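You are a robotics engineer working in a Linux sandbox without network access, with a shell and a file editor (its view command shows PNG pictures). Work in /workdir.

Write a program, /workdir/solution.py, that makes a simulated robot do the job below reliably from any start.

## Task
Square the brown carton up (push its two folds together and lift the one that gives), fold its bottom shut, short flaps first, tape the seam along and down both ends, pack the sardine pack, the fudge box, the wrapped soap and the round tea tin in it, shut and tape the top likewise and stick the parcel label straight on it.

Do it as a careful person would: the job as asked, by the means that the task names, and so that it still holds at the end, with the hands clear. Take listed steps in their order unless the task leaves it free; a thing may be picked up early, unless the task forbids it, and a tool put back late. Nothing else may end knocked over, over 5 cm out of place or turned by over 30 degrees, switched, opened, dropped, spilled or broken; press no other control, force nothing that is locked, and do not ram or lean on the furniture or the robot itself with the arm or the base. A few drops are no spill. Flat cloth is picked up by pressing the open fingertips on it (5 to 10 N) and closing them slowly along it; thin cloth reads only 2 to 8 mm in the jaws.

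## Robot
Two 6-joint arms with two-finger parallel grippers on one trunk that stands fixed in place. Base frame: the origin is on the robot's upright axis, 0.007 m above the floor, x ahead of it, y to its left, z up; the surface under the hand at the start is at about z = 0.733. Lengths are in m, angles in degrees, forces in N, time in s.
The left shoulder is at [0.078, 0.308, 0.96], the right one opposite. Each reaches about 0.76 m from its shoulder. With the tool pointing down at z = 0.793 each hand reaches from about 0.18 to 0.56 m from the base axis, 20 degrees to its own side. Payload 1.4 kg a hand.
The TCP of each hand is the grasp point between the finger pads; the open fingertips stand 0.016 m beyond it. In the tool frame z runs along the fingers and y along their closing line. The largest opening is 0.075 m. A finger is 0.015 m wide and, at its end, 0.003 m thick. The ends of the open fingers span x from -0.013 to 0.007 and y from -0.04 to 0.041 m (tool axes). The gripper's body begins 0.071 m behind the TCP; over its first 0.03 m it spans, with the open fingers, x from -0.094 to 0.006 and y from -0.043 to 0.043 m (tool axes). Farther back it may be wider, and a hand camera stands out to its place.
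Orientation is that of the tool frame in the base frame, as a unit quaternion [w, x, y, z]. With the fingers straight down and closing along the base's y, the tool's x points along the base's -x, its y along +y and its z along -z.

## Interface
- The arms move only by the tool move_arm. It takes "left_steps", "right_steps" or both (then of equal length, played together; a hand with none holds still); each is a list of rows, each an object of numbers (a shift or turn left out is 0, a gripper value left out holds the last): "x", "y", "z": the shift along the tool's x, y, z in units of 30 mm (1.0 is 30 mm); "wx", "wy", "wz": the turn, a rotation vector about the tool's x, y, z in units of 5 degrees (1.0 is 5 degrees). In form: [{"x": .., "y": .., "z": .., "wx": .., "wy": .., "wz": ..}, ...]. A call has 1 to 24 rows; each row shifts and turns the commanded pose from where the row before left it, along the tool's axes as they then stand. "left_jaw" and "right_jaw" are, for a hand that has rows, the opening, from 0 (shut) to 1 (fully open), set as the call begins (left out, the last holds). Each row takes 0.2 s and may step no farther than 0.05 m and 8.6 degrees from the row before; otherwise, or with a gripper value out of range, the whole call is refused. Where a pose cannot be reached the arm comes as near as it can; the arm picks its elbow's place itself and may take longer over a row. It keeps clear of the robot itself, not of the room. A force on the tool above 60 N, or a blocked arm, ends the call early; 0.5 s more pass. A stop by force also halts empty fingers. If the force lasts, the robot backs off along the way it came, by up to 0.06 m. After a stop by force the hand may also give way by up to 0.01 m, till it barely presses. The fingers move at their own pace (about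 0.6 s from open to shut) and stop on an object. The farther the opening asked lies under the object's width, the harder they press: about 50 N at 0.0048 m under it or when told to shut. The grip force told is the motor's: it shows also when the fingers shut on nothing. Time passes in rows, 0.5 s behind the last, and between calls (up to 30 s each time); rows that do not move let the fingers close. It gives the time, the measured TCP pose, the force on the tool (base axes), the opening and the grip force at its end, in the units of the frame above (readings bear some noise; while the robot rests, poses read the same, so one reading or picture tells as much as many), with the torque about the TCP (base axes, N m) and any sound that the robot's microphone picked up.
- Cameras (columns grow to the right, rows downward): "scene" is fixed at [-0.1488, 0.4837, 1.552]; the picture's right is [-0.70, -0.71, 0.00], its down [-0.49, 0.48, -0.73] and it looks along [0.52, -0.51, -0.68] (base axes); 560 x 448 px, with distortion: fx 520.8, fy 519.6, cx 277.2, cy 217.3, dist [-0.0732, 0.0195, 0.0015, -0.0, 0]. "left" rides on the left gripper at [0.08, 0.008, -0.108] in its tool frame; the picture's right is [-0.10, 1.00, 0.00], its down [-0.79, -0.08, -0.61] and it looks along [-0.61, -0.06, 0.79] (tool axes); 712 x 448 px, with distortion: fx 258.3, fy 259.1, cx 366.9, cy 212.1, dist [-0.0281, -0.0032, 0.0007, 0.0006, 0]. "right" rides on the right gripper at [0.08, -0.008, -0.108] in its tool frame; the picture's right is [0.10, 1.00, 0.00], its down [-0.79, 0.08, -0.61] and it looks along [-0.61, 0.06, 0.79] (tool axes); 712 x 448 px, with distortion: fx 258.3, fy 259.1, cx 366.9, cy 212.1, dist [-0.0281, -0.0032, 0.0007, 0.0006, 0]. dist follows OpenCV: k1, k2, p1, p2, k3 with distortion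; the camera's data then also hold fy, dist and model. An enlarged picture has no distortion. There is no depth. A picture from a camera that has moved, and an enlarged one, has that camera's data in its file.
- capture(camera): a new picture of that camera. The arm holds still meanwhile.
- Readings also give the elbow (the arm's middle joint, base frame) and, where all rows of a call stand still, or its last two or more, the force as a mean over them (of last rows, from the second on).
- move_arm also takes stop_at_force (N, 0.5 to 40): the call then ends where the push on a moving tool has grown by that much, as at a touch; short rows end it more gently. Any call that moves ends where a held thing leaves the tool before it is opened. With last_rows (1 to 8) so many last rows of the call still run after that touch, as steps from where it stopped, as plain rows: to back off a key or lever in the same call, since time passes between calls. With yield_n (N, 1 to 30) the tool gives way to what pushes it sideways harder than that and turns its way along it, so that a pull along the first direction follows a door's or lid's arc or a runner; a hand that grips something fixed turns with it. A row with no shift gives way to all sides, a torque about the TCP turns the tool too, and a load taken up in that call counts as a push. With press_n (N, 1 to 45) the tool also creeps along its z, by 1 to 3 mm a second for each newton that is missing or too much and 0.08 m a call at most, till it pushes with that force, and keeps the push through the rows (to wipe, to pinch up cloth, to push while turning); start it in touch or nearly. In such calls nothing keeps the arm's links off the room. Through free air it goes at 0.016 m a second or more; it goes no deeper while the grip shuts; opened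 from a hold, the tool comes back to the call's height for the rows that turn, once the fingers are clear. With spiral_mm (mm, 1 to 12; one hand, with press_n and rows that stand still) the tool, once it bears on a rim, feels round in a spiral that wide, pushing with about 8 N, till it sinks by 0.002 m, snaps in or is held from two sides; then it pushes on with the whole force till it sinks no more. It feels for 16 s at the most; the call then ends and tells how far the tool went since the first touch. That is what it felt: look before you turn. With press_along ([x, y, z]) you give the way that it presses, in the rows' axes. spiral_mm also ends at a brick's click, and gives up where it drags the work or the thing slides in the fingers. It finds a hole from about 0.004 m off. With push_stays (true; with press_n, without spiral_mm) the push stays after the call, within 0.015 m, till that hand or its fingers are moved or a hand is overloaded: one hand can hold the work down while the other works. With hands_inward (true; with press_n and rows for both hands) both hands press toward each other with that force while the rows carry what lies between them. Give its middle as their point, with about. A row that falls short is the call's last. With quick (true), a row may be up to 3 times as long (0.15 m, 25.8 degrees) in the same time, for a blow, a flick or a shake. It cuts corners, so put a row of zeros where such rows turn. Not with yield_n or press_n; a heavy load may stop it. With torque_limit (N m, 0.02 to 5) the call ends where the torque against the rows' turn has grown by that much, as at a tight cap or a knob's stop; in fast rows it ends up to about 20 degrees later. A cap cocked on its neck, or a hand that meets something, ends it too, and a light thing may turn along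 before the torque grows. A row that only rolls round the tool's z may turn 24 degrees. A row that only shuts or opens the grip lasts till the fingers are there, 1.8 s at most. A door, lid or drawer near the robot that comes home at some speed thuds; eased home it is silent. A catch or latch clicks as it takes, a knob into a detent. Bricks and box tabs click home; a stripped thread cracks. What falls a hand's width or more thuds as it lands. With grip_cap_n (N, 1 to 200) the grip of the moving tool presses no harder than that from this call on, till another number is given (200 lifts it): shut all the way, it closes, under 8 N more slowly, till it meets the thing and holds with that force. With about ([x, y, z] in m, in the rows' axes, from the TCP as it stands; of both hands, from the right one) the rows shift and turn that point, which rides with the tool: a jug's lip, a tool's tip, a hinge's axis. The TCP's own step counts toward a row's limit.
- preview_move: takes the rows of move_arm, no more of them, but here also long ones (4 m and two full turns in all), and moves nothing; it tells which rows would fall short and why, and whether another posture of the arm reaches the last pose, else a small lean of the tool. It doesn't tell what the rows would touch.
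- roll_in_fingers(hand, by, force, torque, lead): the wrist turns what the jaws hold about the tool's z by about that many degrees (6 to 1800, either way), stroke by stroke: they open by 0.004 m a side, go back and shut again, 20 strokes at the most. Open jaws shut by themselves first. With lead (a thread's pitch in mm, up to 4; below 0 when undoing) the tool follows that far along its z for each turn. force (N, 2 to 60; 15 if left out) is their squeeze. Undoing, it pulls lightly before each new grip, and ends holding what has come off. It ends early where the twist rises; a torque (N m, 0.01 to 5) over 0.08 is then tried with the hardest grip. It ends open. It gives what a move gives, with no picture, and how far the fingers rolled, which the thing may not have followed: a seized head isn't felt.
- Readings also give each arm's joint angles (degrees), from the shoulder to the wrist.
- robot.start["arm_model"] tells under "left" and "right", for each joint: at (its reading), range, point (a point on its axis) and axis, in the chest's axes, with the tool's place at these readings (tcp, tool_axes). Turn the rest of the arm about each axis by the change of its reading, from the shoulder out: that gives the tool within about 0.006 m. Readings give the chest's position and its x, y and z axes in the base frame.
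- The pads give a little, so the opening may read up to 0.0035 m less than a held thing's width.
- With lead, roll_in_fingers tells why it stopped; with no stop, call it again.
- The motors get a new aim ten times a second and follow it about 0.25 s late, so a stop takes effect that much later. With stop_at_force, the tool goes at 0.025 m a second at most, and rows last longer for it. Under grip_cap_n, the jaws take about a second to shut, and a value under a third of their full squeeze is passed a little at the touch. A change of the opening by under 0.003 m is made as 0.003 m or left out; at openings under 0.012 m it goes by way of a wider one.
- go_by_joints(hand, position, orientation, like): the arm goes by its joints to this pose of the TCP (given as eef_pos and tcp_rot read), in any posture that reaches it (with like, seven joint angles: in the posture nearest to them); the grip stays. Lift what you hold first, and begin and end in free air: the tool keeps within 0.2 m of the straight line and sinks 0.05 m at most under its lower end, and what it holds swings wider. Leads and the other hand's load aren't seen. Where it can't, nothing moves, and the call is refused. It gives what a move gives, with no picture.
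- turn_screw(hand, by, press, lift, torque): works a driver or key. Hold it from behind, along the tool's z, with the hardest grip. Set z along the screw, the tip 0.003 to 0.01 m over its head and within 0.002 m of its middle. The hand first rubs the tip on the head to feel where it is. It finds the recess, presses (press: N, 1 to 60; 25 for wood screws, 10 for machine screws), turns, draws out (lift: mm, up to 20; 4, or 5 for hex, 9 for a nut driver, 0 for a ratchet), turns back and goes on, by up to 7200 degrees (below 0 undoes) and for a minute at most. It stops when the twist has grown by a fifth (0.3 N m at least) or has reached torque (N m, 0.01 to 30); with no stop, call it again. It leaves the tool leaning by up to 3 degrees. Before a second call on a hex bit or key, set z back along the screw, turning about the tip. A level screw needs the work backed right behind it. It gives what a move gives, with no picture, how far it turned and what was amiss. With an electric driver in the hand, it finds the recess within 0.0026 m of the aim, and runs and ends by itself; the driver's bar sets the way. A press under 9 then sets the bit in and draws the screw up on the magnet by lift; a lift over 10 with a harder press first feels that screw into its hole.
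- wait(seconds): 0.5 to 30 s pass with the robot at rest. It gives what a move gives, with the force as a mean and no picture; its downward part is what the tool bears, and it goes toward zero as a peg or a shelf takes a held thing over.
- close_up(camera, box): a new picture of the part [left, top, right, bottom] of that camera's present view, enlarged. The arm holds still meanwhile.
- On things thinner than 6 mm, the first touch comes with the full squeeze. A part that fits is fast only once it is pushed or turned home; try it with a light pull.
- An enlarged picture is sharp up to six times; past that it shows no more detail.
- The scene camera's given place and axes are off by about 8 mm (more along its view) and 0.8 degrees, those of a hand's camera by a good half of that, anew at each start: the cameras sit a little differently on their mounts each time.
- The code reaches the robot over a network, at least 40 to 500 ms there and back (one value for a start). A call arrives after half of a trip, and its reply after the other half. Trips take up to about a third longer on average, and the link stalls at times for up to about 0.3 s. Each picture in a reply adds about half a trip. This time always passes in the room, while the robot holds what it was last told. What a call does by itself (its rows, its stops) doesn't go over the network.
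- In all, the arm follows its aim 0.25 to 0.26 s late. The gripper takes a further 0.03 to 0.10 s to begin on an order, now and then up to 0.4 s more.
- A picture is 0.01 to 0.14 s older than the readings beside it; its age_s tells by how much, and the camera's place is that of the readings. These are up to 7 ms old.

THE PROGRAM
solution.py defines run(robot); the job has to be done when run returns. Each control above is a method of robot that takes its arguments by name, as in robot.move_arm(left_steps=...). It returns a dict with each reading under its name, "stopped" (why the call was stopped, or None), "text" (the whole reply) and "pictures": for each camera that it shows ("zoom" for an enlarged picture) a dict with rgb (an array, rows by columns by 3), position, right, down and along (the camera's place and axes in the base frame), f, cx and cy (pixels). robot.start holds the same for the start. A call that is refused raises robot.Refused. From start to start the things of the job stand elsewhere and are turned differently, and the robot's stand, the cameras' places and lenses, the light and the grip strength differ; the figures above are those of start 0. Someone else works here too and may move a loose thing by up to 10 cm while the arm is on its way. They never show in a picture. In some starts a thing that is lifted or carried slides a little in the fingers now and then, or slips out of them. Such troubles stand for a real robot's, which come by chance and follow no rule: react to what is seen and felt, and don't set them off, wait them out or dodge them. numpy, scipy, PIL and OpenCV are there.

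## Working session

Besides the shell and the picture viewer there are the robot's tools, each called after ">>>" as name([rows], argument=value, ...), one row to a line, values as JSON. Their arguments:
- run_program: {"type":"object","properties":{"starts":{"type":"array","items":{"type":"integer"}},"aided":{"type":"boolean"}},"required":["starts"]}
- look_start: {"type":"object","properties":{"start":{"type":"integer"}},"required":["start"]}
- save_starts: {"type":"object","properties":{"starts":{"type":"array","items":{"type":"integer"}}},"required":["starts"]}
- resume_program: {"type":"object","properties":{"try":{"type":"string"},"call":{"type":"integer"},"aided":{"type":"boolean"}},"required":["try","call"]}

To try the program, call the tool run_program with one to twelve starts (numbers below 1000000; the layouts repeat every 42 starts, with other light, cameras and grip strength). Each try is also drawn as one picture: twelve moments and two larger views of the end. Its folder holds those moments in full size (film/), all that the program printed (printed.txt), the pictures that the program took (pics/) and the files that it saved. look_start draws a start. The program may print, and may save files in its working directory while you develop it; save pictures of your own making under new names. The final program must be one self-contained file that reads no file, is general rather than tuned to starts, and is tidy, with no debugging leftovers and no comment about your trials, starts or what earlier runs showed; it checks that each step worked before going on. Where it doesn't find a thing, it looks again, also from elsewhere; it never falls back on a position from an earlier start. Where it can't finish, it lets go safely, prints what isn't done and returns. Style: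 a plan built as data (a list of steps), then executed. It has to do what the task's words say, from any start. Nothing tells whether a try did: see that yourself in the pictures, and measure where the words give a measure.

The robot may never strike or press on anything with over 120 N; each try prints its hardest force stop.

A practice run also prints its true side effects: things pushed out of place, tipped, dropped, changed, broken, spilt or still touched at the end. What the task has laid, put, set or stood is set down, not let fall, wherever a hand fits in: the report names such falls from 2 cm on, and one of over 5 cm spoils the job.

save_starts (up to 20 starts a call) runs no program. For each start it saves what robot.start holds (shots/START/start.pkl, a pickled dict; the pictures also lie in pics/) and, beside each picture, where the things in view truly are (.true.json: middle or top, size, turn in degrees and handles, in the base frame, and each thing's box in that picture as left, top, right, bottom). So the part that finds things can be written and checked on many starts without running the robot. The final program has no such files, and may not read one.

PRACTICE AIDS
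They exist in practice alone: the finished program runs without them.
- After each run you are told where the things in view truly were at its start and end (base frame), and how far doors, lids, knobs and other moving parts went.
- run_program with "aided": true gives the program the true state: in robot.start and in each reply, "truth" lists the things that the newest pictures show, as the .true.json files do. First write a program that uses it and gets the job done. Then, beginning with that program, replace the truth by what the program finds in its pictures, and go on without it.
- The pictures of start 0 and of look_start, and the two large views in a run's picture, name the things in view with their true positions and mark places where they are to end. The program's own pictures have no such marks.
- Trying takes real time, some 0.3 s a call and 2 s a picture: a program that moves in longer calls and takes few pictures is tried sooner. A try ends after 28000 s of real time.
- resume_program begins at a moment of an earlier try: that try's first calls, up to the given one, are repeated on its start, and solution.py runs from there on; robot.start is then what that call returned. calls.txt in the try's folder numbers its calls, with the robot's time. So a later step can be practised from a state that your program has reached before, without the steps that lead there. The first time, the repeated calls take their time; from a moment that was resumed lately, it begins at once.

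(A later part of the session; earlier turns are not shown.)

>>> run_program(starts=[360,218,277,257,258,266,267,269,270,271,278,281], aided=true)

```text
start 360: the program ran to its end; ended at 3073 s after 2061 calls; force stops 0; side effects: none; picture: runs/135_start360/film.png
truly, at the start (base frame, m): brown carton middle [0.293, -0.375, 0.737], turned -125.0 degrees; sardine pack middle [0.378, 0.081, 0.748], turned 76.0 degrees; brown carton inside top [0.257, -0.35, 0.824], turned -125.0 degrees; fudge box middle [0.251, -0.143, 0.752], turned -20.0 degrees; wrapped soap middle [0.444, -0.12, 0.748], turned -28.0 degrees; round tea tin middle [0.348, -0.191, 0.756], turned -135.0 degrees; parcel label middle [0.517, -0.227, 0.81], turned -134.0 degrees; brown carton left wall middle [0.313, -0.347, 0.744], turned to 2.0 degrees (shut 90.0, open 0.0); brown carton left bottom flap middle [0.239, -0.295, 0.744], turned to 0.0 degrees (shut 90.0, open 0.0); brown carton left top flap middle [0.387, -0.398, 0.744], turned to 0.0 degrees (shut 90.0, open 0.0); brown carton front bottom flap middle [0.216, -0.322, 0.737], turned to 0.0 degrees (shut 90.0, open 0.0); brown carton front top flap middle [0.37, -0.429, 0.737], turned to 0.0 degrees (shut 90.0, open 0.0); label feeder middle [0.536, -0.245, 0.773], turned -134.0 degrees; brown carton back wall middle [0.197, -0.515, 0.747], turned to 178.0 degrees (shut 90.0, open 0.0); brown carton back bottom flap middle [0.12, -0.462, 0.747], turned to 0.0 degrees (shut 90.0, open 0.0); brown carton back top flap middle [0.274, -0.569, 0.747], turned to 0.0 degrees (shut 90.0, open 0.0)
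truly, at the end (base frame, m): brown carton middle [0.432, -0.307, 0.788], turned -49.0 degrees; parcel label middle [0.377, -0.36, 0.841], turned -140.0 degrees; brown carton back top flap middle [0.334, -0.393, 0.838], turned to 90.1 degrees (shut 90.0, open 0.0); brown carton right top flap middle [0.419, -0.423, 0.835], turned to 89.9 degrees (shut 90.0, open 0.0); brown carton back wall middle [0.302, -0.422, 0.788], turned to 90.1 degrees (shut 90.0, open 0.0); brown carton left top flap middle [0.315, -0.305, 0.835], turned to 89.9 degrees (shut 90.0, open 0.0); brown carton front top flap middle [0.4, -0.335, 0.838], turned to 90.2 degrees (shut 90.0, open 0.0); brown carton right wall middle [0.448, -0.456, 0.788], turned to 89.9 degrees (shut 90.0, open 0.0); brown carton back bottom flap middle [0.334, -0.393, 0.737], turned to 90.0 degrees (shut 90.0, open 0.0); brown carton left wall middle [0.286, -0.273, 0.788], turned to 89.9 degrees (shut 90.0, open 0.0); label feeder middle [0.536, -0.245, 0.773], turned -134.0 degrees; carton leaflet middle [0.57, -0.673, 0.868], turned -122.0 degrees; blue tape gun middle [0.055, -0.722, 0.764], turned -12.0 degrees
truly, parts that move: brown carton left wall turns from 90 (shut) to 0 (open) degrees: 2 at the start, 2 to 135 on the way, 89.9 at the end; brown carton left bottom flap turns from 90 (shut) to 0 (open) degrees: 0 at the start, -0.6 to 133.1 on the way, 89.7 at the end; brown carton left top flap turns from 90 (shut) to 0 (open) degrees: 0 at the start, -1 to 122.6 on the way, 89.9 at the end; brown carton front bottom flap turns from 90 (shut) to 0 (open) degrees: 0 at the start, -3.4 to 90.3 on the way, 90 at the end; brown carton front top flap turns from 90 (shut) to 0 (open) degrees: 0 at the start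, -0.8 to 90.3 on the way, 90.2 at the end; brown carton back wall turns from 90 (shut) to 0 (open) degrees: 178 at the start, 45 to 178 on the way, 90.1 at the end; brown carton back bottom flap turns from 90 (shut) to 0 (open) degrees: 0 at the start, -16.1 to 90.3 on the way, 90 at the end; brown carton back top flap turns from 90 (shut) to 0 (open) degrees: 0 at the start, -19.6 to 90.3 on the way, 90.1 at the end
Could not lay the flat carton handy: the jaws missed the wrapped soap.
Could not open the carton and stand it up: the right hand lacks reach or room.
Could not open the carton and stand it up: a pose was out of reach.
Could not open the carton and stand it up: the right hand lacks reach or room.
Could not set the carton handy for taping: the carton is not where it was put.
Could not turn the carton over: the carton did not land on its bottom.
Could not turn the carton over: the carton did not land on its bottom.
Could not set the carton handy for folding: the carton is not where it was put.
Could not set the carton handy for folding: the carton is not where it was put.
Could not fold the long top flaps: a pose was out of reach.

start 218: the program ran to its end; ended at 2263 s after 1416 calls; force stops 0; side effects: none; picture: runs/135_start218/film.png
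truly, at the start (base frame, m): brown carton middle [0.332, -0.209, 0.751], turned -94.0 degrees; sardine pack middle [0.415, 0.174, 0.763], turned -162.0 degrees; brown carton inside top [0.287, -0.206, 0.838], turned -94.0 degrees; fudge box middle [0.313, 0.01, 0.766], turned -29.0 degrees; wrapped soap middle [0.295, 0.199, 0.762], turned 178.0 degrees; round tea tin middle [0.466, -0.063, 0.769], turned 175.0 degrees; parcel label middle [0.476, 0.041, 0.824], turned -94.0 degrees; brown carton left wall middle [0.334, -0.174, 0.758], turned to 2.0 degrees (shut 90.0, open 0.0); brown carton front bottom flap middle [0.238, -0.202, 0.751], turned to 0.0 degrees (shut 90.0, open 0.0); brown carton left bottom flap middle [0.245, -0.167, 0.758], turned to 0.0 degrees (shut 90.0, open 0.0); brown carton back wall middle [0.319, -0.378, 0.761], turned to 178.0 degrees (shut 90.0, open 0.0); brown carton front top flap middle [0.425, -0.216, 0.751], turned to 0.0 degrees (shut 90.0, open 0.0); brown carton left top flap middle [0.424, -0.181, 0.758], turned to 0.0 degrees (shut 90.0, open 0.0); brown carton back bottom flap middle [0.225, -0.371, 0.761], turned to 0.0 degrees (shut 90.0, open 0.0); brown carton back top flap middle [0.412, -0.386, 0.761], turned to 0.0 degrees (shut 90.0, open 0.0); brown carton right wall middle [0.316, -0.414, 0.754], turned to 2.0 degrees (shut 90.0, open 0.0)
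truly, at the end (base frame, m): brown carton middle [0.485, -0.151, 0.802], turned -49.0 degrees; parcel label middle [0.42, -0.204, 0.854], turned -140.0 degrees; brown carton back top flap middle [0.386, -0.236, 0.852], turned to 90.2 degrees (shut 90.0, open 0.0); brown carton back wall middle [0.353, -0.264, 0.802], turned to 90.0 degrees (shut 90.0, open 0.0); brown carton right top flap middle [0.471, -0.267, 0.848], turned to 89.9 degrees (shut 90.0, open 0.0); brown carton left top flap middle [0.368, -0.148, 0.848], turned to 89.9 degrees (shut 90.0, open 0.0); brown carton left wall middle [0.34, -0.115, 0.802], turned to 90.0 degrees (shut 90.0, open 0.0); brown carton front top flap middle [0.453, -0.179, 0.852], turned to 90.2 degrees (shut 90.0, open 0.0); label feeder middle [0.502, 0.039, 0.787], turned -94.0 degrees; brown carton right wall middle [0.499, -0.3, 0.802], turned to 90.0 degrees (shut 90.0, open 0.0); brown carton back bottom flap middle [0.386, -0.236, 0.751], turned to 90.0 degrees (shut 90.0, open 0.0); blue tape gun middle [0.303, -0.661, 0.778], turned 12.0 degrees; carton leaflet middle [0.708, -0.323, 0.882], turned -94.0 degrees
truly, parts that move: brown carton left wall turns from 90 (shut) to 0 (open) degrees: 2 at the start, 2 to 135 on the way, 90 at the end; brown carton front bottom flap turns from 90 (shut) to 0 (open) degrees: 0 at the start, -7.7 to 90.3 on the way, 90 at the end; brown carton left bottom flap turns from 90 (shut) to 0 (open) degrees: 0 at the start, -1.7 to 137.5 on the way, 89.7 at the end; brown carton back wall turns from 90 (shut) to 0 (open) degrees: 178 at the start, 45 to 178 on the way, 90 at the end; brown carton front top flap turns from 90 (shut) to 0 (open) degrees: 0 at the start, 0 to 90.3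 on the way, 90.2 at the end; brown carton left top flap turns from 90 (shut) to 0 (open) degrees: 0 at the start, 0 to 120.8 on the way, 89.9 at the end; brown carton back bottom flap turns from 90 (shut) to 0 (open) degrees: 0 at the start, -18.6 to 90.3 on the way, 90 at the end; brown carton back top flap turns from 90 (shut) to 0 (open) degrees: 0 at the start, -1.7 to 90.3 on the way, 90.2 at the end

start 277: the program ran to its end; ended at 2361 s after 1433 calls; force stops 0; side effects: none; picture: runs/135_start277/film.png
truly, at the start (base frame, m): brown carton middle [0.534, -0.347, 0.737], turned -94.0 degrees; sardine pack middle [0.37, 0.06, 0.75], turned 55.0 degrees; brown carton inside top [0.489, -0.344, 0.824], turned -94.0 degrees; fudge box middle [0.4, -0.096, 0.755], turned 102.0 degrees; wrapped soap middle [0.509, 0.004, 0.749], turned 175.0 degrees; round tea tin middle [0.513, -0.162, 0.754], turned -92.0 degrees; parcel label middle [0.621, -0.076, 0.81], turned -113.0 degrees; brown carton left bottom flap middle [0.446, -0.306, 0.744], turned to 0.0 degrees (shut 90.0, open 0.0); brown carton front bottom flap middle [0.44, -0.34, 0.737], turned to 0.0 degrees (shut 90.0, open 0.0); brown carton back bottom flap middle [0.428, -0.51, 0.747], turned to 0.0 degrees (shut 90.0, open 0.0); brown carton left wall middle [0.536, -0.312, 0.744], turned to 2.0 degrees (shut 90.0, open 0.0); brown carton right bottom flap middle [0.43, -0.545, 0.74], turned to -0.0 degrees (shut 90.0, open 0.0); brown carton back wall middle [0.522, -0.516, 0.747], turned to 178.0 degrees (shut 90.0, open 0.0); brown carton left top flap middle [0.626, -0.318, 0.744], turned to 0.0 degrees (shut 90.0, open 0.0); brown carton front top flap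 middle [0.627, -0.353, 0.737], turned to 0.0 degrees (shut 90.0, open 0.0)
truly, at the end (base frame, m): brown carton middle [0.495, -0.138, 0.788], turned -49.0 degrees; wrapped soap middle [0.448, -0.244, 0.756], turned -49.0 degrees; parcel label middle [0.621, -0.076, 0.81], turned -113.0 degrees; brown carton back top flap middle [0.392, -0.232, 0.865], turned to 51.8 degrees (shut 90.0, open 0.0); brown carton left top flap middle [0.379, -0.137, 0.836], turned to 88.2 degrees (shut 90.0, open 0.0); brown carton left wall middle [0.35, -0.105, 0.788], turned to 89.0 degrees (shut 90.0, open 0.0); brown carton front top flap middle [0.469, -0.16, 0.864], turned to 52.8 degrees (shut 90.0, open 0.0); brown carton back wall middle [0.366, -0.254, 0.788], turned to 91.0 degrees (shut 90.0, open 0.0); brown carton right top flap middle [0.482, -0.256, 0.836], turned to 88.2 degrees (shut 90.0, open 0.0); brown carton right wall middle [0.511, -0.288, 0.788], turned to 89.0 degrees (shut 90.0, open 0.0); brown carton right bottom flap middle [0.482, -0.256, 0.741], turned to 89.7 degrees (shut 90.0, open 0.0); label feeder middle [0.645, -0.086, 0.773], turned -113.0 degrees
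truly, parts that move: brown carton left bottom flap turns from 90 (shut) to 0 (open) degrees: 0 at the start, -3.1 to 138.9 on the way, 89.7 at the end; brown carton front bottom flap turns from 90 (shut) to 0 (open) degrees: 0 at the start, -1.3 to 90.3 on the way, 90 at the end; brown carton back bottom flap turns from 90 (shut) to 0 (open) degrees: 0 at the start, -8.4 to 90.3 on the way, 90 at the end; brown carton left wall turns from 90 (shut) to 0 (open) degrees: 2 at the start, 2 to 135 on the way, 89 at the end; brown carton right bottom flap turns from 90 (shut) to 0 (open) degrees: -0 at the start, -0.3 to 131 on the way, 89.7 at the end; brown carton back wall turns from 90 (shut) to 0 (open) degrees: 178 at the start, 45 to 178 on the way, 91 at the end; brown carton left top flap turns from 90 (shut) to 0 (open) degrees: 0 at the start, -0.8 to 119.3 on the way, 88.2 at the end; brown carton front top flap turns from 90 (shut) to 0 (open) degrees: 0 at the start, -0.6 to 90.3 on the way, 52.8 at the end
Could not tape the bottom: the fingers met something on their way to the tape gun.
Could not tape the top: the fingers met something on their way to the tape gun.
Could not tape the top: the fingers met something on their way to the tape gun.
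Could not tape the top: the fingers met something on their way to the tape gun.
Could not tape the top: the right hand lacks reach or room.
Could not tape the top: the right hand lacks reach or room.
Could not tape the top: the right hand lacks reach or room.

start 257: the program ran to its end; ended at 2377 s after 1484 calls; force stops 0; side effects: none; picture: runs/135_start257/film.png
truly, at the start (base frame, m): brown carton middle [0.559, -0.234, 0.747], turned -107.0 degrees; sardine pack middle [0.446, 0.19, 0.76], turned -41.0 degrees; brown carton inside top [0.516, -0.221, 0.834], turned -107.0 degrees; fudge box middle [0.443, 0.029, 0.763], turned -14.0 degrees; wrapped soap middle [0.576, 0.091, 0.76], turned 36.0 degrees; round tea tin middle [0.576, -0.055, 0.765], turned -117.0 degrees; parcel label middle [0.689, -0.034, 0.821], turned -107.0 degrees; brown carton front bottom flap middle [0.469, -0.206, 0.747], turned to 0.0 degrees (shut 90.0, open 0.0); brown carton back bottom flap middle [0.42, -0.369, 0.757], turned to 0.0 degrees (shut 90.0, open 0.0); brown carton left bottom flap middle [0.483, -0.174, 0.754], turned to 0.0 degrees (shut 90.0, open 0.0); brown carton back wall middle [0.509, -0.396, 0.757], turned to 178.0 degrees (shut 90.0, open 0.0); brown carton left wall middle [0.569, -0.2, 0.754], turned to 2.0 degrees (shut 90.0, open 0.0); brown carton front top flap middle [0.649, -0.261, 0.747], turned to 0.0 degrees (shut 90.0, open 0.0); brown carton left top flap middle [0.655, -0.227, 0.754], turned to 0.0 degrees (shut 90.0, open 0.0); brown carton back top flap middle [0.599, -0.424, 0.757], turned to 0.0 degrees (shut 90.0, open 0.0)
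truly, at the end (base frame, m): brown carton middle [0.503, -0.153, 0.798], turned -48.0 degrees; parcel label middle [0.44, -0.217, 0.85], turned -138.0 degrees; brown carton back top flap middle [0.407, -0.241, 0.848], turned to 90.2 degrees (shut 90.0, open 0.0); brown carton back wall middle [0.375, -0.27, 0.798], turned to 90.1 degrees (shut 90.0, open 0.0); brown carton right top flap middle [0.492, -0.27, 0.845], turned to 89.9 degrees (shut 90.0, open 0.0); brown carton left top flap middle [0.386, -0.153, 0.845], turned to 89.9 degrees (shut 90.0, open 0.0); brown carton left wall middle [0.357, -0.121, 0.798], turned to 89.9 degrees (shut 90.0, open 0.0); brown carton right wall middle [0.521, -0.302, 0.798], turned to 89.9 degrees (shut 90.0, open 0.0); brown carton front top flap middle [0.471, -0.182, 0.848], turned to 90.2 degrees (shut 90.0, open 0.0); blue tape gun middle [0.374, -0.694, 0.774], turned 17.0 degrees
truly, parts that move: brown carton front bottom flap turns from 90 (shut) to 0 (open) degrees: 0 at the start, 0 to 90.3 on the way, 90 at the end; brown carton back bottom flap turns from 90 (shut) to 0 (open) degrees: 0 at the start, -8.8 to 90.3 on the way, 90 at the end; brown carton left bottom flap turns from 90 (shut) to 0 (open) degrees: 0 at the start, -1.6 to 134.2 on the way, 89.7 at the end; brown carton back wall turns from 90 (shut) to 0 (open) degrees: 178 at the start, 45 to 178 on the way, 90.1 at the end; brown carton left wall turns from 90 (shut) to 0 (open) degrees: 2 at the start, 2 to 135 on the way, 89.9 at the end; brown carton front top flap turns from 90 (shut) to 0 (open) degrees: 0 at the start, -0.7 to 90.3 on the way, 90.2 at the end; brown carton left top flap turns from 90 (shut) to 0 (open) degrees: 0 at the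 start, -0.6 to 123.2 on the way, 89.9 at the end; brown carton back top flap turns from 90 (shut) to 0 (open) degrees: 0 at the start, -0.6 to 90.3 on the way, 90.2 at the end

start 258: the program ran to its end; ended at 2394 s after 1500 calls; force stops 0; side effects: none; picture: runs/135_start258/film.png
truly, at the start (base frame, m): brown carton middle [0.413, -0.276, 0.75], turned -107.0 degrees; sardine pack middle [0.362, 0.154, 0.761], turned -134.0 degrees; brown carton inside top [0.37, -0.263, 0.837], turned -107.0 degrees; fudge box middle [0.269, 0.027, 0.765], turned 44.0 degrees; wrapped soap middle [0.384, -0.047, 0.762], turned 175.0 degrees; round tea tin middle [0.589, 0.156, 0.768], turned 154.0 degrees; parcel label middle [0.556, 0.017, 0.824], turned -100.0 degrees; brown carton left bottom flap middle [0.337, -0.216, 0.757], turned to 0.0 degrees (shut 90.0, open 0.0); brown carton front bottom flap middle [0.323, -0.249, 0.75], turned to 0.0 degrees (shut 90.0, open 0.0); brown carton left wall middle [0.423, -0.243, 0.757], turned to 2.0 degrees (shut 90.0, open 0.0); brown carton back bottom flap middle [0.274, -0.411, 0.76], turned to 0.0 degrees (shut 90.0, open 0.0); brown carton left top flap middle [0.509, -0.269, 0.757], turned to 0.0 degrees (shut 90.0, open 0.0); brown carton back wall middle [0.364, -0.439, 0.76], turned to 178.0 degrees (shut 90.0, open 0.0); brown carton front top flap middle [0.503, -0.303, 0.75], turned to 0.0 degrees (shut 90.0, open 0.0); brown carton right bottom flap middle [0.267, -0.446, 0.753], turned to -0.0 degrees (shut 90.0, open 0.0); brown carton right wall middle [0.353, -0.472, 0.753], turned to 2.0 degrees (shut 90.0, open 0.0)
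truly, at the end (base frame, m): brown carton middle [0.473, -0.151, 0.801], turned -51.0 degrees; parcel label middle [0.406, -0.207, 0.853], turned -141.0 degrees; brown carton back wall middle [0.338, -0.26, 0.801], turned to 90.2 degrees (shut 90.0, open 0.0); brown carton back top flap middle [0.372, -0.233, 0.851], turned to 90.2 degrees (shut 90.0, open 0.0); brown carton right top flap middle [0.455, -0.267, 0.848], turned to 89.9 degrees (shut 90.0, open 0.0); brown carton left top flap middle [0.357, -0.144, 0.848], turned to 89.9 degrees (shut 90.0, open 0.0); brown carton back bottom flap middle [0.372, -0.233, 0.75], turned to 90.0 degrees (shut 90.0, open 0.0); brown carton right wall middle [0.482, -0.301, 0.801], turned to 89.8 degrees (shut 90.0, open 0.0); brown carton left wall middle [0.33, -0.11, 0.801], turned to 89.8 degrees (shut 90.0, open 0.0); brown carton front top flap middle [0.44, -0.178, 0.851], turned to 90.2 degrees (shut 90.0, open 0.0); label feeder middle [0.582, 0.012, 0.786], turned -100.0 degrees; blue tape gun middle [0.499, -0.585, 0.777], turned -12.0 degrees
truly, parts that move: brown carton left bottom flap turns from 90 (shut) to 0 (open) degrees: 0 at the start, -0.2 to 135.1 on the way, 89.7 at the end; brown carton front bottom flap turns from 90 (shut) to 0 (open) degrees: 0 at the start, -1.8 to 90.3 on the way, 90 at the end; brown carton left wall turns from 90 (shut) to 0 (open) degrees: 2 at the start, 2 to 135 on the way, 89.8 at the end; brown carton back bottom flap turns from 90 (shut) to 0 (open) degrees: 0 at the start, -7.8 to 90.3 on the way, 90 at the end; brown carton left top flap turns from 90 (shut) to 0 (open) degrees: 0 at the start, 0 to 123.1 on the way, 89.9 at the end; brown carton back wall turns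 from 90 (shut) to 0 (open) degrees: 178 at the start, 45 to 178 on the way, 90.2 at the end; brown carton front top flap turns from 90 (shut) to 0 (open) degrees: 0 at the start, -0.9 to 90.3 on the way, 90.2 at the end; brown carton right bottom flap turns from 90 (shut) to 0 (open) degrees: -0 at the start, -0.4 to 133.2 on the way, 89.7 at the end
Could not put the tape gun back: the tape gun did not get down to its place.

start 266: the program ran to its end; ended at 1991 s after 1453 calls; force stops 0; side effects: none; picture: runs/135_start266/film.png
truly, at the start (base frame, m): brown carton middle [0.408, -0.089, 0.749], turned -79.0 degrees; sardine pack middle [0.274, 0.285, 0.762], turned -163.0 degrees; brown carton inside top [0.364, -0.097, 0.836], turned -79.0 degrees; fudge box middle [0.275, 0.154, 0.766], turned 172.0 degrees; wrapped soap middle [0.399, 0.206, 0.76], turned -60.0 degrees; round tea tin middle [0.358, 0.077, 0.767], turned 110.0 degrees; parcel label middle [0.502, 0.267, 0.822], turned -97.0 degrees; brown carton left bottom flap middle [0.313, -0.071, 0.756], turned to 0.0 degrees (shut 90.0, open 0.0); brown carton front bottom flap middle [0.316, -0.107, 0.749], turned to 0.0 degrees (shut 90.0, open 0.0); brown carton left wall middle [0.401, -0.055, 0.756], turned to 2.0 degrees (shut 90.0, open 0.0); brown carton back bottom flap middle [0.348, -0.273, 0.759], turned to 0.0 degrees (shut 90.0, open 0.0); label feeder middle [0.528, 0.263, 0.785], turned -97.0 degrees; brown carton right bottom flap middle [0.358, -0.307, 0.752], turned to -0.0 degrees (shut 90.0, open 0.0); brown carton back wall middle [0.44, -0.256, 0.759], turned to 178.0 degrees (shut 90.0, open 0.0); brown carton left top flap middle [0.49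, -0.038, 0.756], turned to 0.0 degrees (shut 90.0, open 0.0); brown carton front top flap middle [0.5, -0.072, 0.749], turned to 0.0 degrees (shut 90.0, open 0.0)
truly, at the end (base frame, m): brown carton middle [0.484, -0.145, 0.8], turned -51.0 degrees; parcel label middle [0.419, -0.201, 0.852], turned -140.0 degrees; brown carton back top flap middle [0.386, -0.231, 0.85], turned to 90.2 degrees (shut 90.0, open 0.0); brown carton back wall middle [0.352, -0.259, 0.8], turned to 91.4 degrees (shut 90.0, open 0.0); brown carton right top flap middle [0.467, -0.264, 0.846], turned to 89.9 degrees (shut 90.0, open 0.0); brown carton left top flap middle [0.369, -0.141, 0.846], turned to 89.9 degrees (shut 90.0, open 0.0); brown carton right wall middle [0.496, -0.296, 0.8], turned to 88.6 degrees (shut 90.0, open 0.0); brown carton left wall middle [0.341, -0.108, 0.8], turned to 88.6 degrees (shut 90.0, open 0.0); brown carton front top flap middle [0.451, -0.173, 0.85], turned to 90.2 degrees (shut 90.0, open 0.0); label feeder middle [0.528, 0.263, 0.785], turned -97.0 degrees; blue tape gun middle [0.527, -0.467, 0.776], turned 11.0 degrees; carton leaflet middle [0.74, -0.083, 0.88], turned -100.0 degrees
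truly, parts that move: brown carton left bottom flap turns from 90 (shut) to 0 (open) degrees: 0 at the start, -2.1 to 138.7 on the way, 89.7 at the end; brown carton front bottom flap turns from 90 (shut) to 0 (open) degrees: 0 at the start, -2.9 to 90.3 on the way, 90 at the end; brown carton left wall turns from 90 (shut) to 0 (open) degrees: 2 at the start, 2 to 135 on the way, 88.6 at the end; brown carton back bottom flap turns from 90 (shut) to 0 (open) degrees: 0 at the start, -18.1 to 90.3 on the way, 90 at the end; brown carton right bottom flap turns from 90 (shut) to 0 (open) degrees: -0 at the start, -1.1 to 131 on the way, 89.7 at the end; brown carton back wall turns from 90 (shut) to 0 (open) degrees: 178 at the start, 45 to 178 on the way, 91.4 at the end; brown carton left top flap turns from 90 (shut) to 0 (open) degrees: 0 at the start, 0 to 125.2 on the way, 89.9 at the end; brown carton front top flap turns from 90 (shut) to 0 (open) degrees: 0 at the start, -0.2 to 90.3 on the way, 90.2 at the end

start 267: the program ran to its end; ended at 2068 s after 1633 calls; force stops 0; side effects: none; picture: runs/135_start267/film.png
truly, at the start (base frame, m): brown carton middle [0.541, -0.143, 0.742], turned -87.0 degrees; sardine pack middle [0.305, 0.254, 0.753], turned 162.0 degrees; brown carton inside top [0.496, -0.146, 0.828], turned -87.0 degrees; fudge box middle [0.329, 0.008, 0.758], turned 166.0 degrees; wrapped soap middle [0.419, 0.175, 0.753], turned -177.0 degrees; round tea tin middle [0.524, 0.046, 0.761], turned -48.0 degrees; parcel label middle [0.548, 0.189, 0.815], turned -80.0 degrees; brown carton left bottom flap middle [0.449, -0.114, 0.749], turned to 0.0 degrees (shut 90.0, open 0.0); brown carton front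 bottom flap middle [0.447, -0.149, 0.742], turned to 0.0 degrees (shut 90.0, open 0.0); brown carton back bottom flap middle [0.457, -0.318, 0.751], turned to 0.0 degrees (shut 90.0, open 0.0); brown carton left wall middle [0.539, -0.108, 0.749], turned to 2.0 degrees (shut 90.0, open 0.0); brown carton back wall middle [0.551, -0.313, 0.751], turned to 178.0 degrees (shut 90.0, open 0.0); brown carton left top flap middle [0.628, -0.103, 0.749], turned to 0.0 degrees (shut 90.0, open 0.0); brown carton front top flap middle [0.634, -0.138, 0.742], turned to 0.0 degrees (shut 90.0, open 0.0); brown carton back top flap middle [0.645, -0.307, 0.751], turned to 0.0 degrees (shut 90.0, open 0.0)
truly, at the end (base frame, m): brown carton middle [0.498, -0.135, 0.792], turned -49.0 degrees; parcel label middle [0.436, -0.204, 0.845], turned -139.0 degrees; brown carton back top flap middle [0.4, -0.221, 0.843], turned to 90.2 degrees (shut 90.0, open 0.0); brown carton back wall middle [0.367, -0.249, 0.792], turned to 90.0 degrees (shut 90.0, open 0.0); brown carton right top flap middle [0.484, -0.251, 0.839], turned to 89.9 degrees (shut 90.0, open 0.0); brown carton left top flap middle [0.381, -0.133, 0.839], turned to 89.9 degrees (shut 90.0, open 0.0); brown carton left wall middle [0.353, -0.1, 0.792], turned to 90.0 degrees (shut 90.0, open 0.0); brown carton right wall middle [0.513, -0.284, 0.792], turned to 90.0 degrees (shut 90.0, open 0.0); brown carton front top flap middle [0.466, -0.163, 0.843], turned to 90.2 degrees (shut 90.0, open 0.0); label feeder middle [0.574, 0.194, 0.777], turned -80.0 degrees; blue tape gun middle [0.57, -0.616, 0.769], turned 2.0 degrees
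truly, parts that move: brown carton left bottom flap turns from 90 (shut) to 0 (open) degrees: 0 at the start, -1.7 to 134 on the way, 89.7 at the end; brown carton front bottom flap turns from 90 (shut) to 0 (open) degrees: 0 at the start, -1.5 to 90.3 on the way, 90 at the end; brown carton back bottom flap turns from 90 (shut) to 0 (open) degrees: 0 at the start, -18.7 to 90.3 on the way, 90 at the end; brown carton left wall turns from 90 (shut) to 0 (open) degrees: 2 at the start, 2 to 135 on the way, 90 at the end; brown carton back wall turns from 90 (shut) to 0 (open) degrees: 178 at the start, 45 to 178 on the way, 90 at the end; brown carton left top flap turns from 90 (shut) to 0 (open) degrees: 0 at the start, -1.4 to 120.8 on the way, 89.9 at the end; brown carton front top flap turns from 90 (shut) to 0 (open) degrees: 0 at the start, -0.4 to 90.3 on the way, 90.2 at the end; brown carton back top flap turns from 90 (shut) to 0 (open) degrees: 0 at the start, -21.7 to 90.3 on the way, 90.2 at the end
Could not tape the bottom: the right hand lacks reach or room.
Could not tape the bottom: stopped in row 7 (right hand): the held thing left the tool; the commanded pose is now the measured one.

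start 269: the program ran to its end; ended at 2383 s after 1615 calls; force stops 0; side effects: none; picture: runs/135_start269/film.png
truly, at the start (base frame, m): brown carton middle [0.374, -0.282, 0.748], turned -93.0 degrees; sardine pack middle [0.284, 0.11, 0.761], turned 50.0 degrees; brown carton inside top [0.329, -0.279, 0.835], turned -93.0 degrees; fudge box middle [0.351, 0.004, 0.765], turned 3.0 degrees; wrapped soap middle [0.3, 0.233, 0.76], turned -102.0 degrees; round tea tin middle [0.386, 0.088, 0.767], turned 100.0 degrees; parcel label middle [0.51, 0.041, 0.822], turned -92.0 degrees; brown carton left bottom flap middle [0.286, -0.242, 0.755], turned to 0.0 degrees (shut 90.0, open 0.0); brown carton left wall middle [0.376, -0.246, 0.755], turned to 2.0 degrees (shut 90.0, open 0.0); brown carton front bottom flap middle [0.28, -0.276, 0.748], turned to 0.0 degrees (shut 90.0, open 0.0); brown carton left top flap middle [0.466, -0.251, 0.755], turned to 0.0 degrees (shut 90.0, open 0.0); brown carton front top flap middle [0.468, -0.287, 0.748], turned to 0.0 degrees (shut 90.0, open 0.0); brown carton back bottom flap middle [0.271, -0.446, 0.758], turned to 0.0 degrees (shut 90.0, open 0.0); brown carton back wall middle [0.365, -0.451, 0.758], turned to 178.0 degrees (shut 90.0, open 0.0); brown carton right bottom flap middle [0.273, -0.481, 0.751], turned to -0.0 degrees (shut 90.0, open 0.0); brown carton right wall middle [0.363, -0.486, 0.751], turned to 2.0 degrees (shut 90.0, open 0.0)
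truly, at the end (base frame, m): brown carton middle [0.47, -0.146, 0.799], turned -48.0 degrees; parcel label middle [0.401, -0.206, 0.851], turned -139.0 degrees; brown carton back top flap middle [0.373, -0.233, 0.849], turned to 90.2 degrees (shut 90.0, open 0.0); brown carton back wall middle [0.341, -0.262, 0.799], turned to 90.1 degrees (shut 90.0, open 0.0); brown carton right top flap middle [0.458, -0.262, 0.846], turned to 89.9 degrees (shut 90.0, open 0.0); brown carton left top flap middle [0.353, -0.145, 0.846], turned to 89.9 degrees (shut 90.0, open 0.0); brown carton left wall middle [0.324, -0.113, 0.799], turned to 89.9 degrees (shut 90.0, open 0.0); label feeder middle [0.536, 0.04, 0.784], turned -92.0 degrees; brown carton back bottom flap middle [0.373, -0.233, 0.748], turned to 90.0 degrees (shut 90.0, open 0.0); brown carton right wall middle [0.487, -0.295, 0.799], turned to 89.9 degrees (shut 90.0, open 0.0); brown carton front top flap middle [0.438, -0.175, 0.849], turned to 90.2 degrees (shut 90.0, open 0.0); blue tape gun middle [0.44, -0.657, 0.775], turned 22.0 degrees
truly, parts that move: brown carton left bottom flap turns from 90 (shut) to 0 (open) degrees: 0 at the start, -0.6 to 133.7 on the way, 89.7 at the end; brown carton left wall turns from 90 (shut) to 0 (open) degrees: 2 at the start, 2 to 135 on the way, 89.9 at the end; brown carton front bottom flap turns from 90 (shut) to 0 (open) degrees: 0 at the start, -8.8 to 90.3 on the way, 90 at the end; brown carton left top flap turns from 90 (shut) to 0 (open) degrees: 0 at the start, 0 to 118.7 on the way, 89.9 at the end; brown carton front top flap turns from 90 (shut) to 0 (open) degrees: 0 at the start, -5.7 to 90.3 on the way, 90.2 at the end; brown carton back bottom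 flap turns from 90 (shut) to 0 (open) degrees: 0 at the start, -17.6 to 90.3 on the way, 90 at the end; brown carton back wall turns from 90 (shut) to 0 (open) degrees: 178 at the start, 45 to 178 on the way, 90.1 at the end; brown carton right bottom flap turns from 90 (shut) to 0 (open) degrees: -0 at the start, -1.4 to 133.5 on the way, 89.7 at the end
Could not pack the fudge box: the fudge box did not get down to its place.
Could not pack the tea tin: the tea tin did not get down to its place.
Could not pack the tea tin: the right hand lacks reach or room.
Could not pack the tea tin: the right hand lacks reach or room.
Could not pack the tea tin: the right hand lacks reach or room.

start 270: the program ran to its end; ended at 2191 s after 1562 calls; force stops 0; side effects: none; picture: runs/135_start270/film.png
truly, at the start (base frame, m): brown carton middle [0.338, -0.18, 0.751], turned -62.0 degrees; sardine pack middle [0.231, 0.266, 0.763], turned -86.0 degrees; brown carton inside top [0.298, -0.201, 0.838], turned -62.0 degrees; fudge box middle [0.352, 0.163, 0.766], turned -98.0 degrees; wrapped soap middle [0.227, -0.002, 0.764], turned 105.0 degrees; round tea tin middle [0.312, 0.02, 0.768], turned 176.0 degrees; parcel label middle [0.485, 0.069, 0.824], turned -88.0 degrees; brown carton left wall middle [0.322, -0.149, 0.758], turned to 2.0 degrees (shut 90.0, open 0.0); brown carton front top flap middle [0.421, -0.137, 0.751], turned to 0.0 degrees (shut 90.0, open 0.0); brown carton left top flap middle [0.401, -0.107, 0.758], turned to 0.0 degrees (shut 90.0, open 0.0); brown carton front bottom flap middle [0.255, -0.224, 0.751], turned to 0.0 degrees (shut 90.0, open 0.0); brown carton left bottom flap middle [0.242, -0.191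, 0.758], turned to 0.0 degrees (shut 90.0, open 0.0); brown carton back wall middle [0.417, -0.331, 0.761], turned to 178.0 degrees (shut 90.0, open 0.0); brown carton back top flap middle [0.5, -0.287, 0.761], turned to 0.0 degrees (shut 90.0, open 0.0); brown carton back bottom flap middle [0.333, -0.374, 0.761], turned to 0.0 degrees (shut 90.0, open 0.0); brown carton right wall middle [0.433, -0.362, 0.754], turned to 2.0 degrees (shut 90.0, open 0.0)
truly, at the end (base frame, m): brown carton middle [0.476, -0.147, 0.801], turned -49.0 degrees; parcel label middle [0.409, -0.205, 0.854], turned -139.0 degrees; brown carton back top flap middle [0.378, -0.234, 0.852], turned to 90.2 degrees (shut 90.0, open 0.0); brown carton back wall middle [0.346, -0.262, 0.801], turned to 90.2 degrees (shut 90.0, open 0.0); brown carton left top flap middle [0.359, -0.145, 0.848], turned to 89.9 degrees (shut 90.0, open 0.0); brown carton right top flap middle [0.463, -0.264, 0.848], turned to 89.9 degrees (shut 90.0, open 0.0); brown carton left wall middle [0.33, -0.113, 0.801], turned to 89.8 degrees (shut 90.0, open 0.0); brown carton back bottom flap middle [0.378, -0.234, 0.751], turned to 90.0 degrees (shut 90.0, open 0.0); brown carton right wall middle [0.491, -0.296, 0.801], turned to 89.8 degrees (shut 90.0, open 0.0); brown carton front top flap middle [0.443, -0.176, 0.852], turned to 90.2 degrees (shut 90.0, open 0.0); label feeder middle [0.511, 0.07, 0.787], turned -88.0 degrees; blue tape gun middle [0.45, -0.549, 0.778], turned -1.0 degrees
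truly, parts that move: brown carton left wall turns from 90 (shut) to 0 (open) degrees: 2 at the start, 2 to 135 on the way, 89.8 at the end; brown carton front top flap turns from 90 (shut) to 0 (open) degrees: 0 at the start, -0.5 to 90.3 on the way, 90.2 at the end; brown carton left top flap turns from 90 (shut) to 0 (open) degrees: 0 at the start, -1.5 to 124.1 on the way, 89.9 at the end; brown carton front bottom flap turns from 90 (shut) to 0 (open) degrees: 0 at the start, -1.6 to 90.3 on the way, 90 at the end; brown carton left bottom flap turns from 90 (shut) to 0 (open) degrees: 0 at the start, -0.8 to 134.4 on the way, 89.7 at the end; brown carton back wall turns from 90 (shut) to 0 (open) degrees: 178 at the start, 45 to 178 on the way, 90.2 at the end; brown carton back top flap turns from 90 (shut) to 0 (open) degrees: 0 at the start, 0 to 90.3 on the way, 90.2 at the end; brown carton back bottom flap turns from 90 (shut) to 0 (open) degrees: 0 at the start, -16.7 to 90.3 on the way, 90 at the end

start 271: the program ran to its end; ended at 1988 s after 1435 calls; force stops 0; side effects: none; picture: runs/135_start271/film.png
truly, at the start (base frame, m): brown carton middle [0.421, -0.144, 0.744], turned -109.0 degrees; sardine pack middle [0.397, 0.217, 0.756], turned -123.0 degrees; brown carton inside top [0.378, -0.13, 0.83], turned -109.0 degrees; fudge box middle [0.281, 0.132, 0.76], turned 77.0 degrees; wrapped soap middle [0.554, 0.258, 0.755], turned 10.0 degrees; round tea tin middle [0.378, 0.089, 0.76], turned 163.0 degrees; parcel label middle [0.5, 0.105, 0.817], turned -89.0 degrees; brown carton left bottom flap middle [0.347, -0.082, 0.751], turned to 0.0 degrees (shut 90.0, open 0.0); brown carton front bottom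 flap middle [0.332, -0.114, 0.744], turned to 0.0 degrees (shut 90.0, open 0.0); brown carton left wall middle [0.432, -0.111, 0.751], turned to 2.0 degrees (shut 90.0, open 0.0); brown carton back bottom flap middle [0.277, -0.275, 0.754], turned to 0.0 degrees (shut 90.0, open 0.0); brown carton back wall middle [0.366, -0.305, 0.754], turned to 178.0 degrees (shut 90.0, open 0.0); brown carton left top flap middle [0.517, -0.14, 0.751], turned to 0.0 degrees (shut 90.0, open 0.0); brown carton front top flap middle [0.51, -0.174, 0.744], turned to 0.0 degrees (shut 90.0, open 0.0); brown carton right bottom flap middle [0.27, -0.309, 0.747], turned to -0.0 degrees (shut 90.0, open 0.0); brown carton right wall middle [0.355, -0.339, 0.747], turned to 2.0 degrees (shut 90.0, open 0.0)
truly, at the end (base frame, m): brown carton middle [0.48, -0.149, 0.794], turned -48.0 degrees; parcel label middle [0.416, -0.204, 0.847], turned -138.0 degrees; brown carton back top flap middle [0.383, -0.236, 0.845], turned to 90.2 degrees (shut 90.0, open 0.0); brown carton back wall middle [0.351, -0.265, 0.794], turned to 90.1 degrees (shut 90.0, open 0.0); brown carton right top flap middle [0.468, -0.265, 0.841], turned to 89.9 degrees (shut 90.0, open 0.0); brown carton left top flap middle [0.363, -0.148, 0.841], turned to 89.9 degrees (shut 90.0, open 0.0); brown carton left wall middle [0.334, -0.116, 0.794], turned to 89.9 degrees (shut 90.0, open 0.0); brown carton back bottom flap middle [0.383, -0.236, 0.744], turned to 90.0 degrees (shut 90.0, open 0.0); brown carton front top flap middle [0.448, -0.177, 0.845], turned to 90.2 degrees (shut 90.0, open 0.0); brown carton right wall middle [0.497, -0.297, 0.794], turned to 89.9 degrees (shut 90.0, open 0.0); label feeder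 middle [0.526, 0.106, 0.779], turned -89.0 degrees; blue tape gun middle [0.419, -0.604, 0.771], turned -10.0 degrees
truly, parts that move: brown carton left bottom flap turns from 90 (shut) to 0 (open) degrees: 0 at the start, -0.3 to 137.1 on the way, 89.7 at the end; brown carton front bottom flap turns from 90 (shut) to 0 (open) degrees: 0 at the start, -1.9 to 90.3 on the way, 90 at the end; brown carton left wall turns from 90 (shut) to 0 (open) degrees: 2 at the start, 2 to 135 on the way, 89.9 at the end; brown carton back bottom flap turns from 90 (shut) to 0 (open) degrees: 0 at the start, -18.9 to 90.3 on the way, 90 at the end; brown carton back wall turns from 90 (shut) to 0 (open) degrees: 178 at the start, 45 to 178 on the way, 90.1 at the end; brown carton left top flap turns from 90 (shut) to 0 (open) degrees: 0 at the start, -0.4 to 122.5 on the way, 89.9 at the end; brown carton front top flap turns from 90 (shut) to 0 (open) degrees: 0 at the start, 0 to 90.3 on the way, 90.2 at the end; brown carton right bottom flap turns from 90 (shut) to 0 (open) degrees: -0 at the start, -0.7 to 133.7 on the way, 89.7 at the end

start 278: the program ran to its end; ended at 2145 s after 1471 calls; force stops 0; side effects: none; picture: runs/135_start278/film.png
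truly, at the start (base frame, m): brown carton middle [0.482, -0.251, 0.742], turned -47.0 degrees; sardine pack middle [0.361, 0.168, 0.753], turned 54.0 degrees; brown carton inside top [0.45, -0.282, 0.828], turned -47.0 degrees; fudge box middle [0.425, -0.029, 0.759], turned 170.0 degrees; wrapped soap middle [0.506, 0.107, 0.754], turned -136.0 degrees; round tea tin middle [0.507, 0.245, 0.759], turned 35.0 degrees; parcel label middle [0.624, 0.083, 0.815], turned -113.0 degrees; brown carton left bottom flap middle [0.392, -0.287, 0.749], turned to 0.0 degrees (shut 90.0, open 0.0); brown carton front bottom flap middle [0.414, -0.315, 0.742], turned to 0.1 degrees (shut 90.0, open 0.0); brown carton left wall middle [0.458, -0.226, 0.749], turned to 2.0 degrees (shut 90.0, open 0.0); brown carton left top flap middle [0.524, -0.164, 0.749], turned to 0.0 degrees (shut 90.0, open 0.0); brown carton front top flap middle [0.551, -0.187, 0.742], turned to 0.0 degrees (shut 90.0, open 0.0); brown carton back bottom flap middle [0.529, -0.44, 0.751], turned to 0.0 degrees (shut 90.0, open 0.0); brown carton back wall middle [0.598, -0.376, 0.751], turned to 178.0 degrees (shut 90.0, open 0.0); brown carton back top flap middle [0.667, -0.312, 0.752], turned to -0.0 degrees (shut 90.0, open 0.0)
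truly, at the end (base frame, m): brown carton middle [0.502, -0.146, 0.792], turned -50.0 degrees; fudge box middle [0.438, -0.13, 0.766], turned -51.0 degrees; parcel label middle [0.44, -0.215, 0.845], turned -141.0 degrees; brown carton back top flap middle [0.402, -0.229, 0.843], turned to 90.2 degrees (shut 90.0, open 0.0); brown carton back wall middle [0.369, -0.257, 0.792], turned to 90.1 degrees (shut 90.0, open 0.0); brown carton left wall middle [0.358, -0.108, 0.792], turned to 89.9 degrees (shut 90.0, open 0.0); brown carton left top flap middle [0.385, -0.141, 0.839], turned to 89.9 degrees (shut 90.0, open 0.0); brown carton right top flap middle [0.486, -0.262, 0.839], turned to 89.9 degrees (shut 90.0, open 0.0); brown carton right wall middle [0.513, -0.295, 0.792], turned to 89.9 degrees (shut 90.0, open 0.0); brown carton front top flap middle [0.469, -0.174, 0.843], turned to 90.2 degrees (shut 90.0, open 0.0); blue tape gun middle [0.506, -0.624, 0.769], turned -2.0 degrees; label feeder middle [0.648, 0.073, 0.777], turned -113.0 degrees
truly, parts that move: brown carton left bottom flap turns from 90 (shut) to 0 (open) degrees: 0 at the start, -0.7 to 140.7 on the way, 89.7 at the end; brown carton front bottom flap turns from 90 (shut) to 0 (open) degrees: 0.1 at the start, 0.1 to 90.3 on the way, 90 at the end; brown carton left wall turns from 90 (shut) to 0 (open) degrees: 2 at the start, 2 to 135 on the way, 89.9 at the end; brown carton left top flap turns from 90 (shut) to 0 (open) degrees: 0 at the start, -1.1 to 121.9 on the way, 89.9 at the end; brown carton front top flap turns from 90 (shut) to 0 (open) degrees: 0 at the start, -0.9 to 90.3 on the way, 90.2 at the end; brown carton back bottom flap turns from 90 (shut) to 0 (open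) degrees: 0 at the start, -7.2 to 90.3 on the way, 90 at the end; brown carton back wall turns from 90 (shut) to 0 (open) degrees: 178 at the start, 45 to 178 on the way, 90.1 at the end; brown carton back top flap turns from 90 (shut) to 0 (open) degrees: -0 at the start, -1.6 to 90.3 on the way, 90.2 at the end

start 281: the program ran to its end; ended at 1905 s after 1403 calls; force stops 0; side effects: none; picture: runs/135_start281/film.png
truly, at the start (base frame, m): brown carton middle [0.387, -0.13, 0.74], turned -74.0 degrees; sardine pack middle [0.302, 0.28, 0.752], turned -65.0 degrees; brown carton inside top [0.344, -0.143, 0.826], turned -74.0 degrees; fudge box middle [0.331, 0.145, 0.756], turned 84.0 degrees; wrapped soap middle [0.506, 0.18, 0.752], turned -102.0 degrees; round tea tin middle [0.415, 0.1, 0.759], turned -68.0 degrees; parcel label middle [0.586, 0.116, 0.813], turned -90.0 degrees; brown carton left bottom flap middle [0.291, -0.122, 0.746], turned to 0.0 degrees (shut 90.0, open 0.0); brown carton front bottom flap middle [0.297, -0.157, 0.74], turned to 0.0 degrees (shut 90.0, open 0.0); brown carton left wall middle [0.377, -0.097, 0.746], turned to 2.0 degrees (shut 90.0, open 0.0); brown carton left top flap middle [0.464, -0.072, 0.746], turned to 0.0 degrees (shut 90.0, open 0.0); brown carton back bottom flap middle [0.344, -0.32, 0.749], turned to 0.0 degrees (shut 90.0, open 0.0); brown carton front top flap middle [0.477, -0.104, 0.74], turned to 0.0 degrees (shut 90.0, open 0.0); brown carton back wall middle [0.434, -0.294, 0.749], turned to 178.0 degrees (shut 90.0, open 0.0); brown carton back top flap middle [0.525, -0.268, 0.749], turned to 0.0 degrees (shut 90.0, open 0.0)
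truly, at the end (base frame, m): brown carton middle [0.477, -0.141, 0.79], turned -52.0 degrees; parcel label middle [0.414, -0.206, 0.843], turned -141.0 degrees; brown carton back top flap middle [0.376, -0.223, 0.841], turned to 90.2 degrees (shut 90.0, open 0.0); brown carton back wall middle [0.342, -0.25, 0.79], turned to 90.9 degrees (shut 90.0, open 0.0); brown carton left top flap middle [0.362, -0.133, 0.837], turned to 89.9 degrees (shut 90.0, open 0.0); brown carton right top flap middle [0.458, -0.257, 0.837], turned to 89.9 degrees (shut 90.0, open 0.0); brown carton left wall middle [0.334, -0.1, 0.79], turned to 89.1 degrees (shut 90.0, open 0.0); brown carton right wall middle [0.485, -0.291, 0.79], turned to 89.1 degrees (shut 90.0, open 0.0); brown carton front top flap middle [0.444, -0.167, 0.841], turned to 90.2 degrees (shut 90.0, open 0.0); blue tape gun middle [0.366, -0.592, 0.767], turned 15.0 degrees; label feeder middle [0.612, 0.116, 0.775], turned -90.0 degrees
truly, parts that move: brown carton left bottom flap turns from 90 (shut) to 0 (open) degrees: 0 at the start, -2.1 to 146.9 on the way, 89.7 at the end; brown carton front bottom flap turns from 90 (shut) to 0 (open) degrees: 0 at the start, -0.2 to 90.3 on the way, 90 at the end; brown carton left wall turns from 90 (shut) to 0 (open) degrees: 2 at the start, 2 to 135 on the way, 89.1 at the end; brown carton left top flap turns from 90 (shut) to 0 (open) degrees: 0 at the start, -2.3 to 121.2 on the way, 89.9 at the end; brown carton back bottom flap turns from 90 (shut) to 0 (open) degrees: 0 at the start, -18.8 to 90.3 on the way, 90 at the end; brown carton front top flap turns from 90 (shut) to 0 (open) degrees: 0 at the start, -0.9 to 90.3 on the way, 90.2 at the end; brown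 carton back wall turns from 90 (shut) to 0 (open) degrees: 178 at the start, 45 to 178 on the way, 90.9 at the end; brown carton back top flap turns from 90 (shut) to 0 (open) degrees: 0 at the start, -0.1 to 90.3 on the way, 90.2 at the end
```

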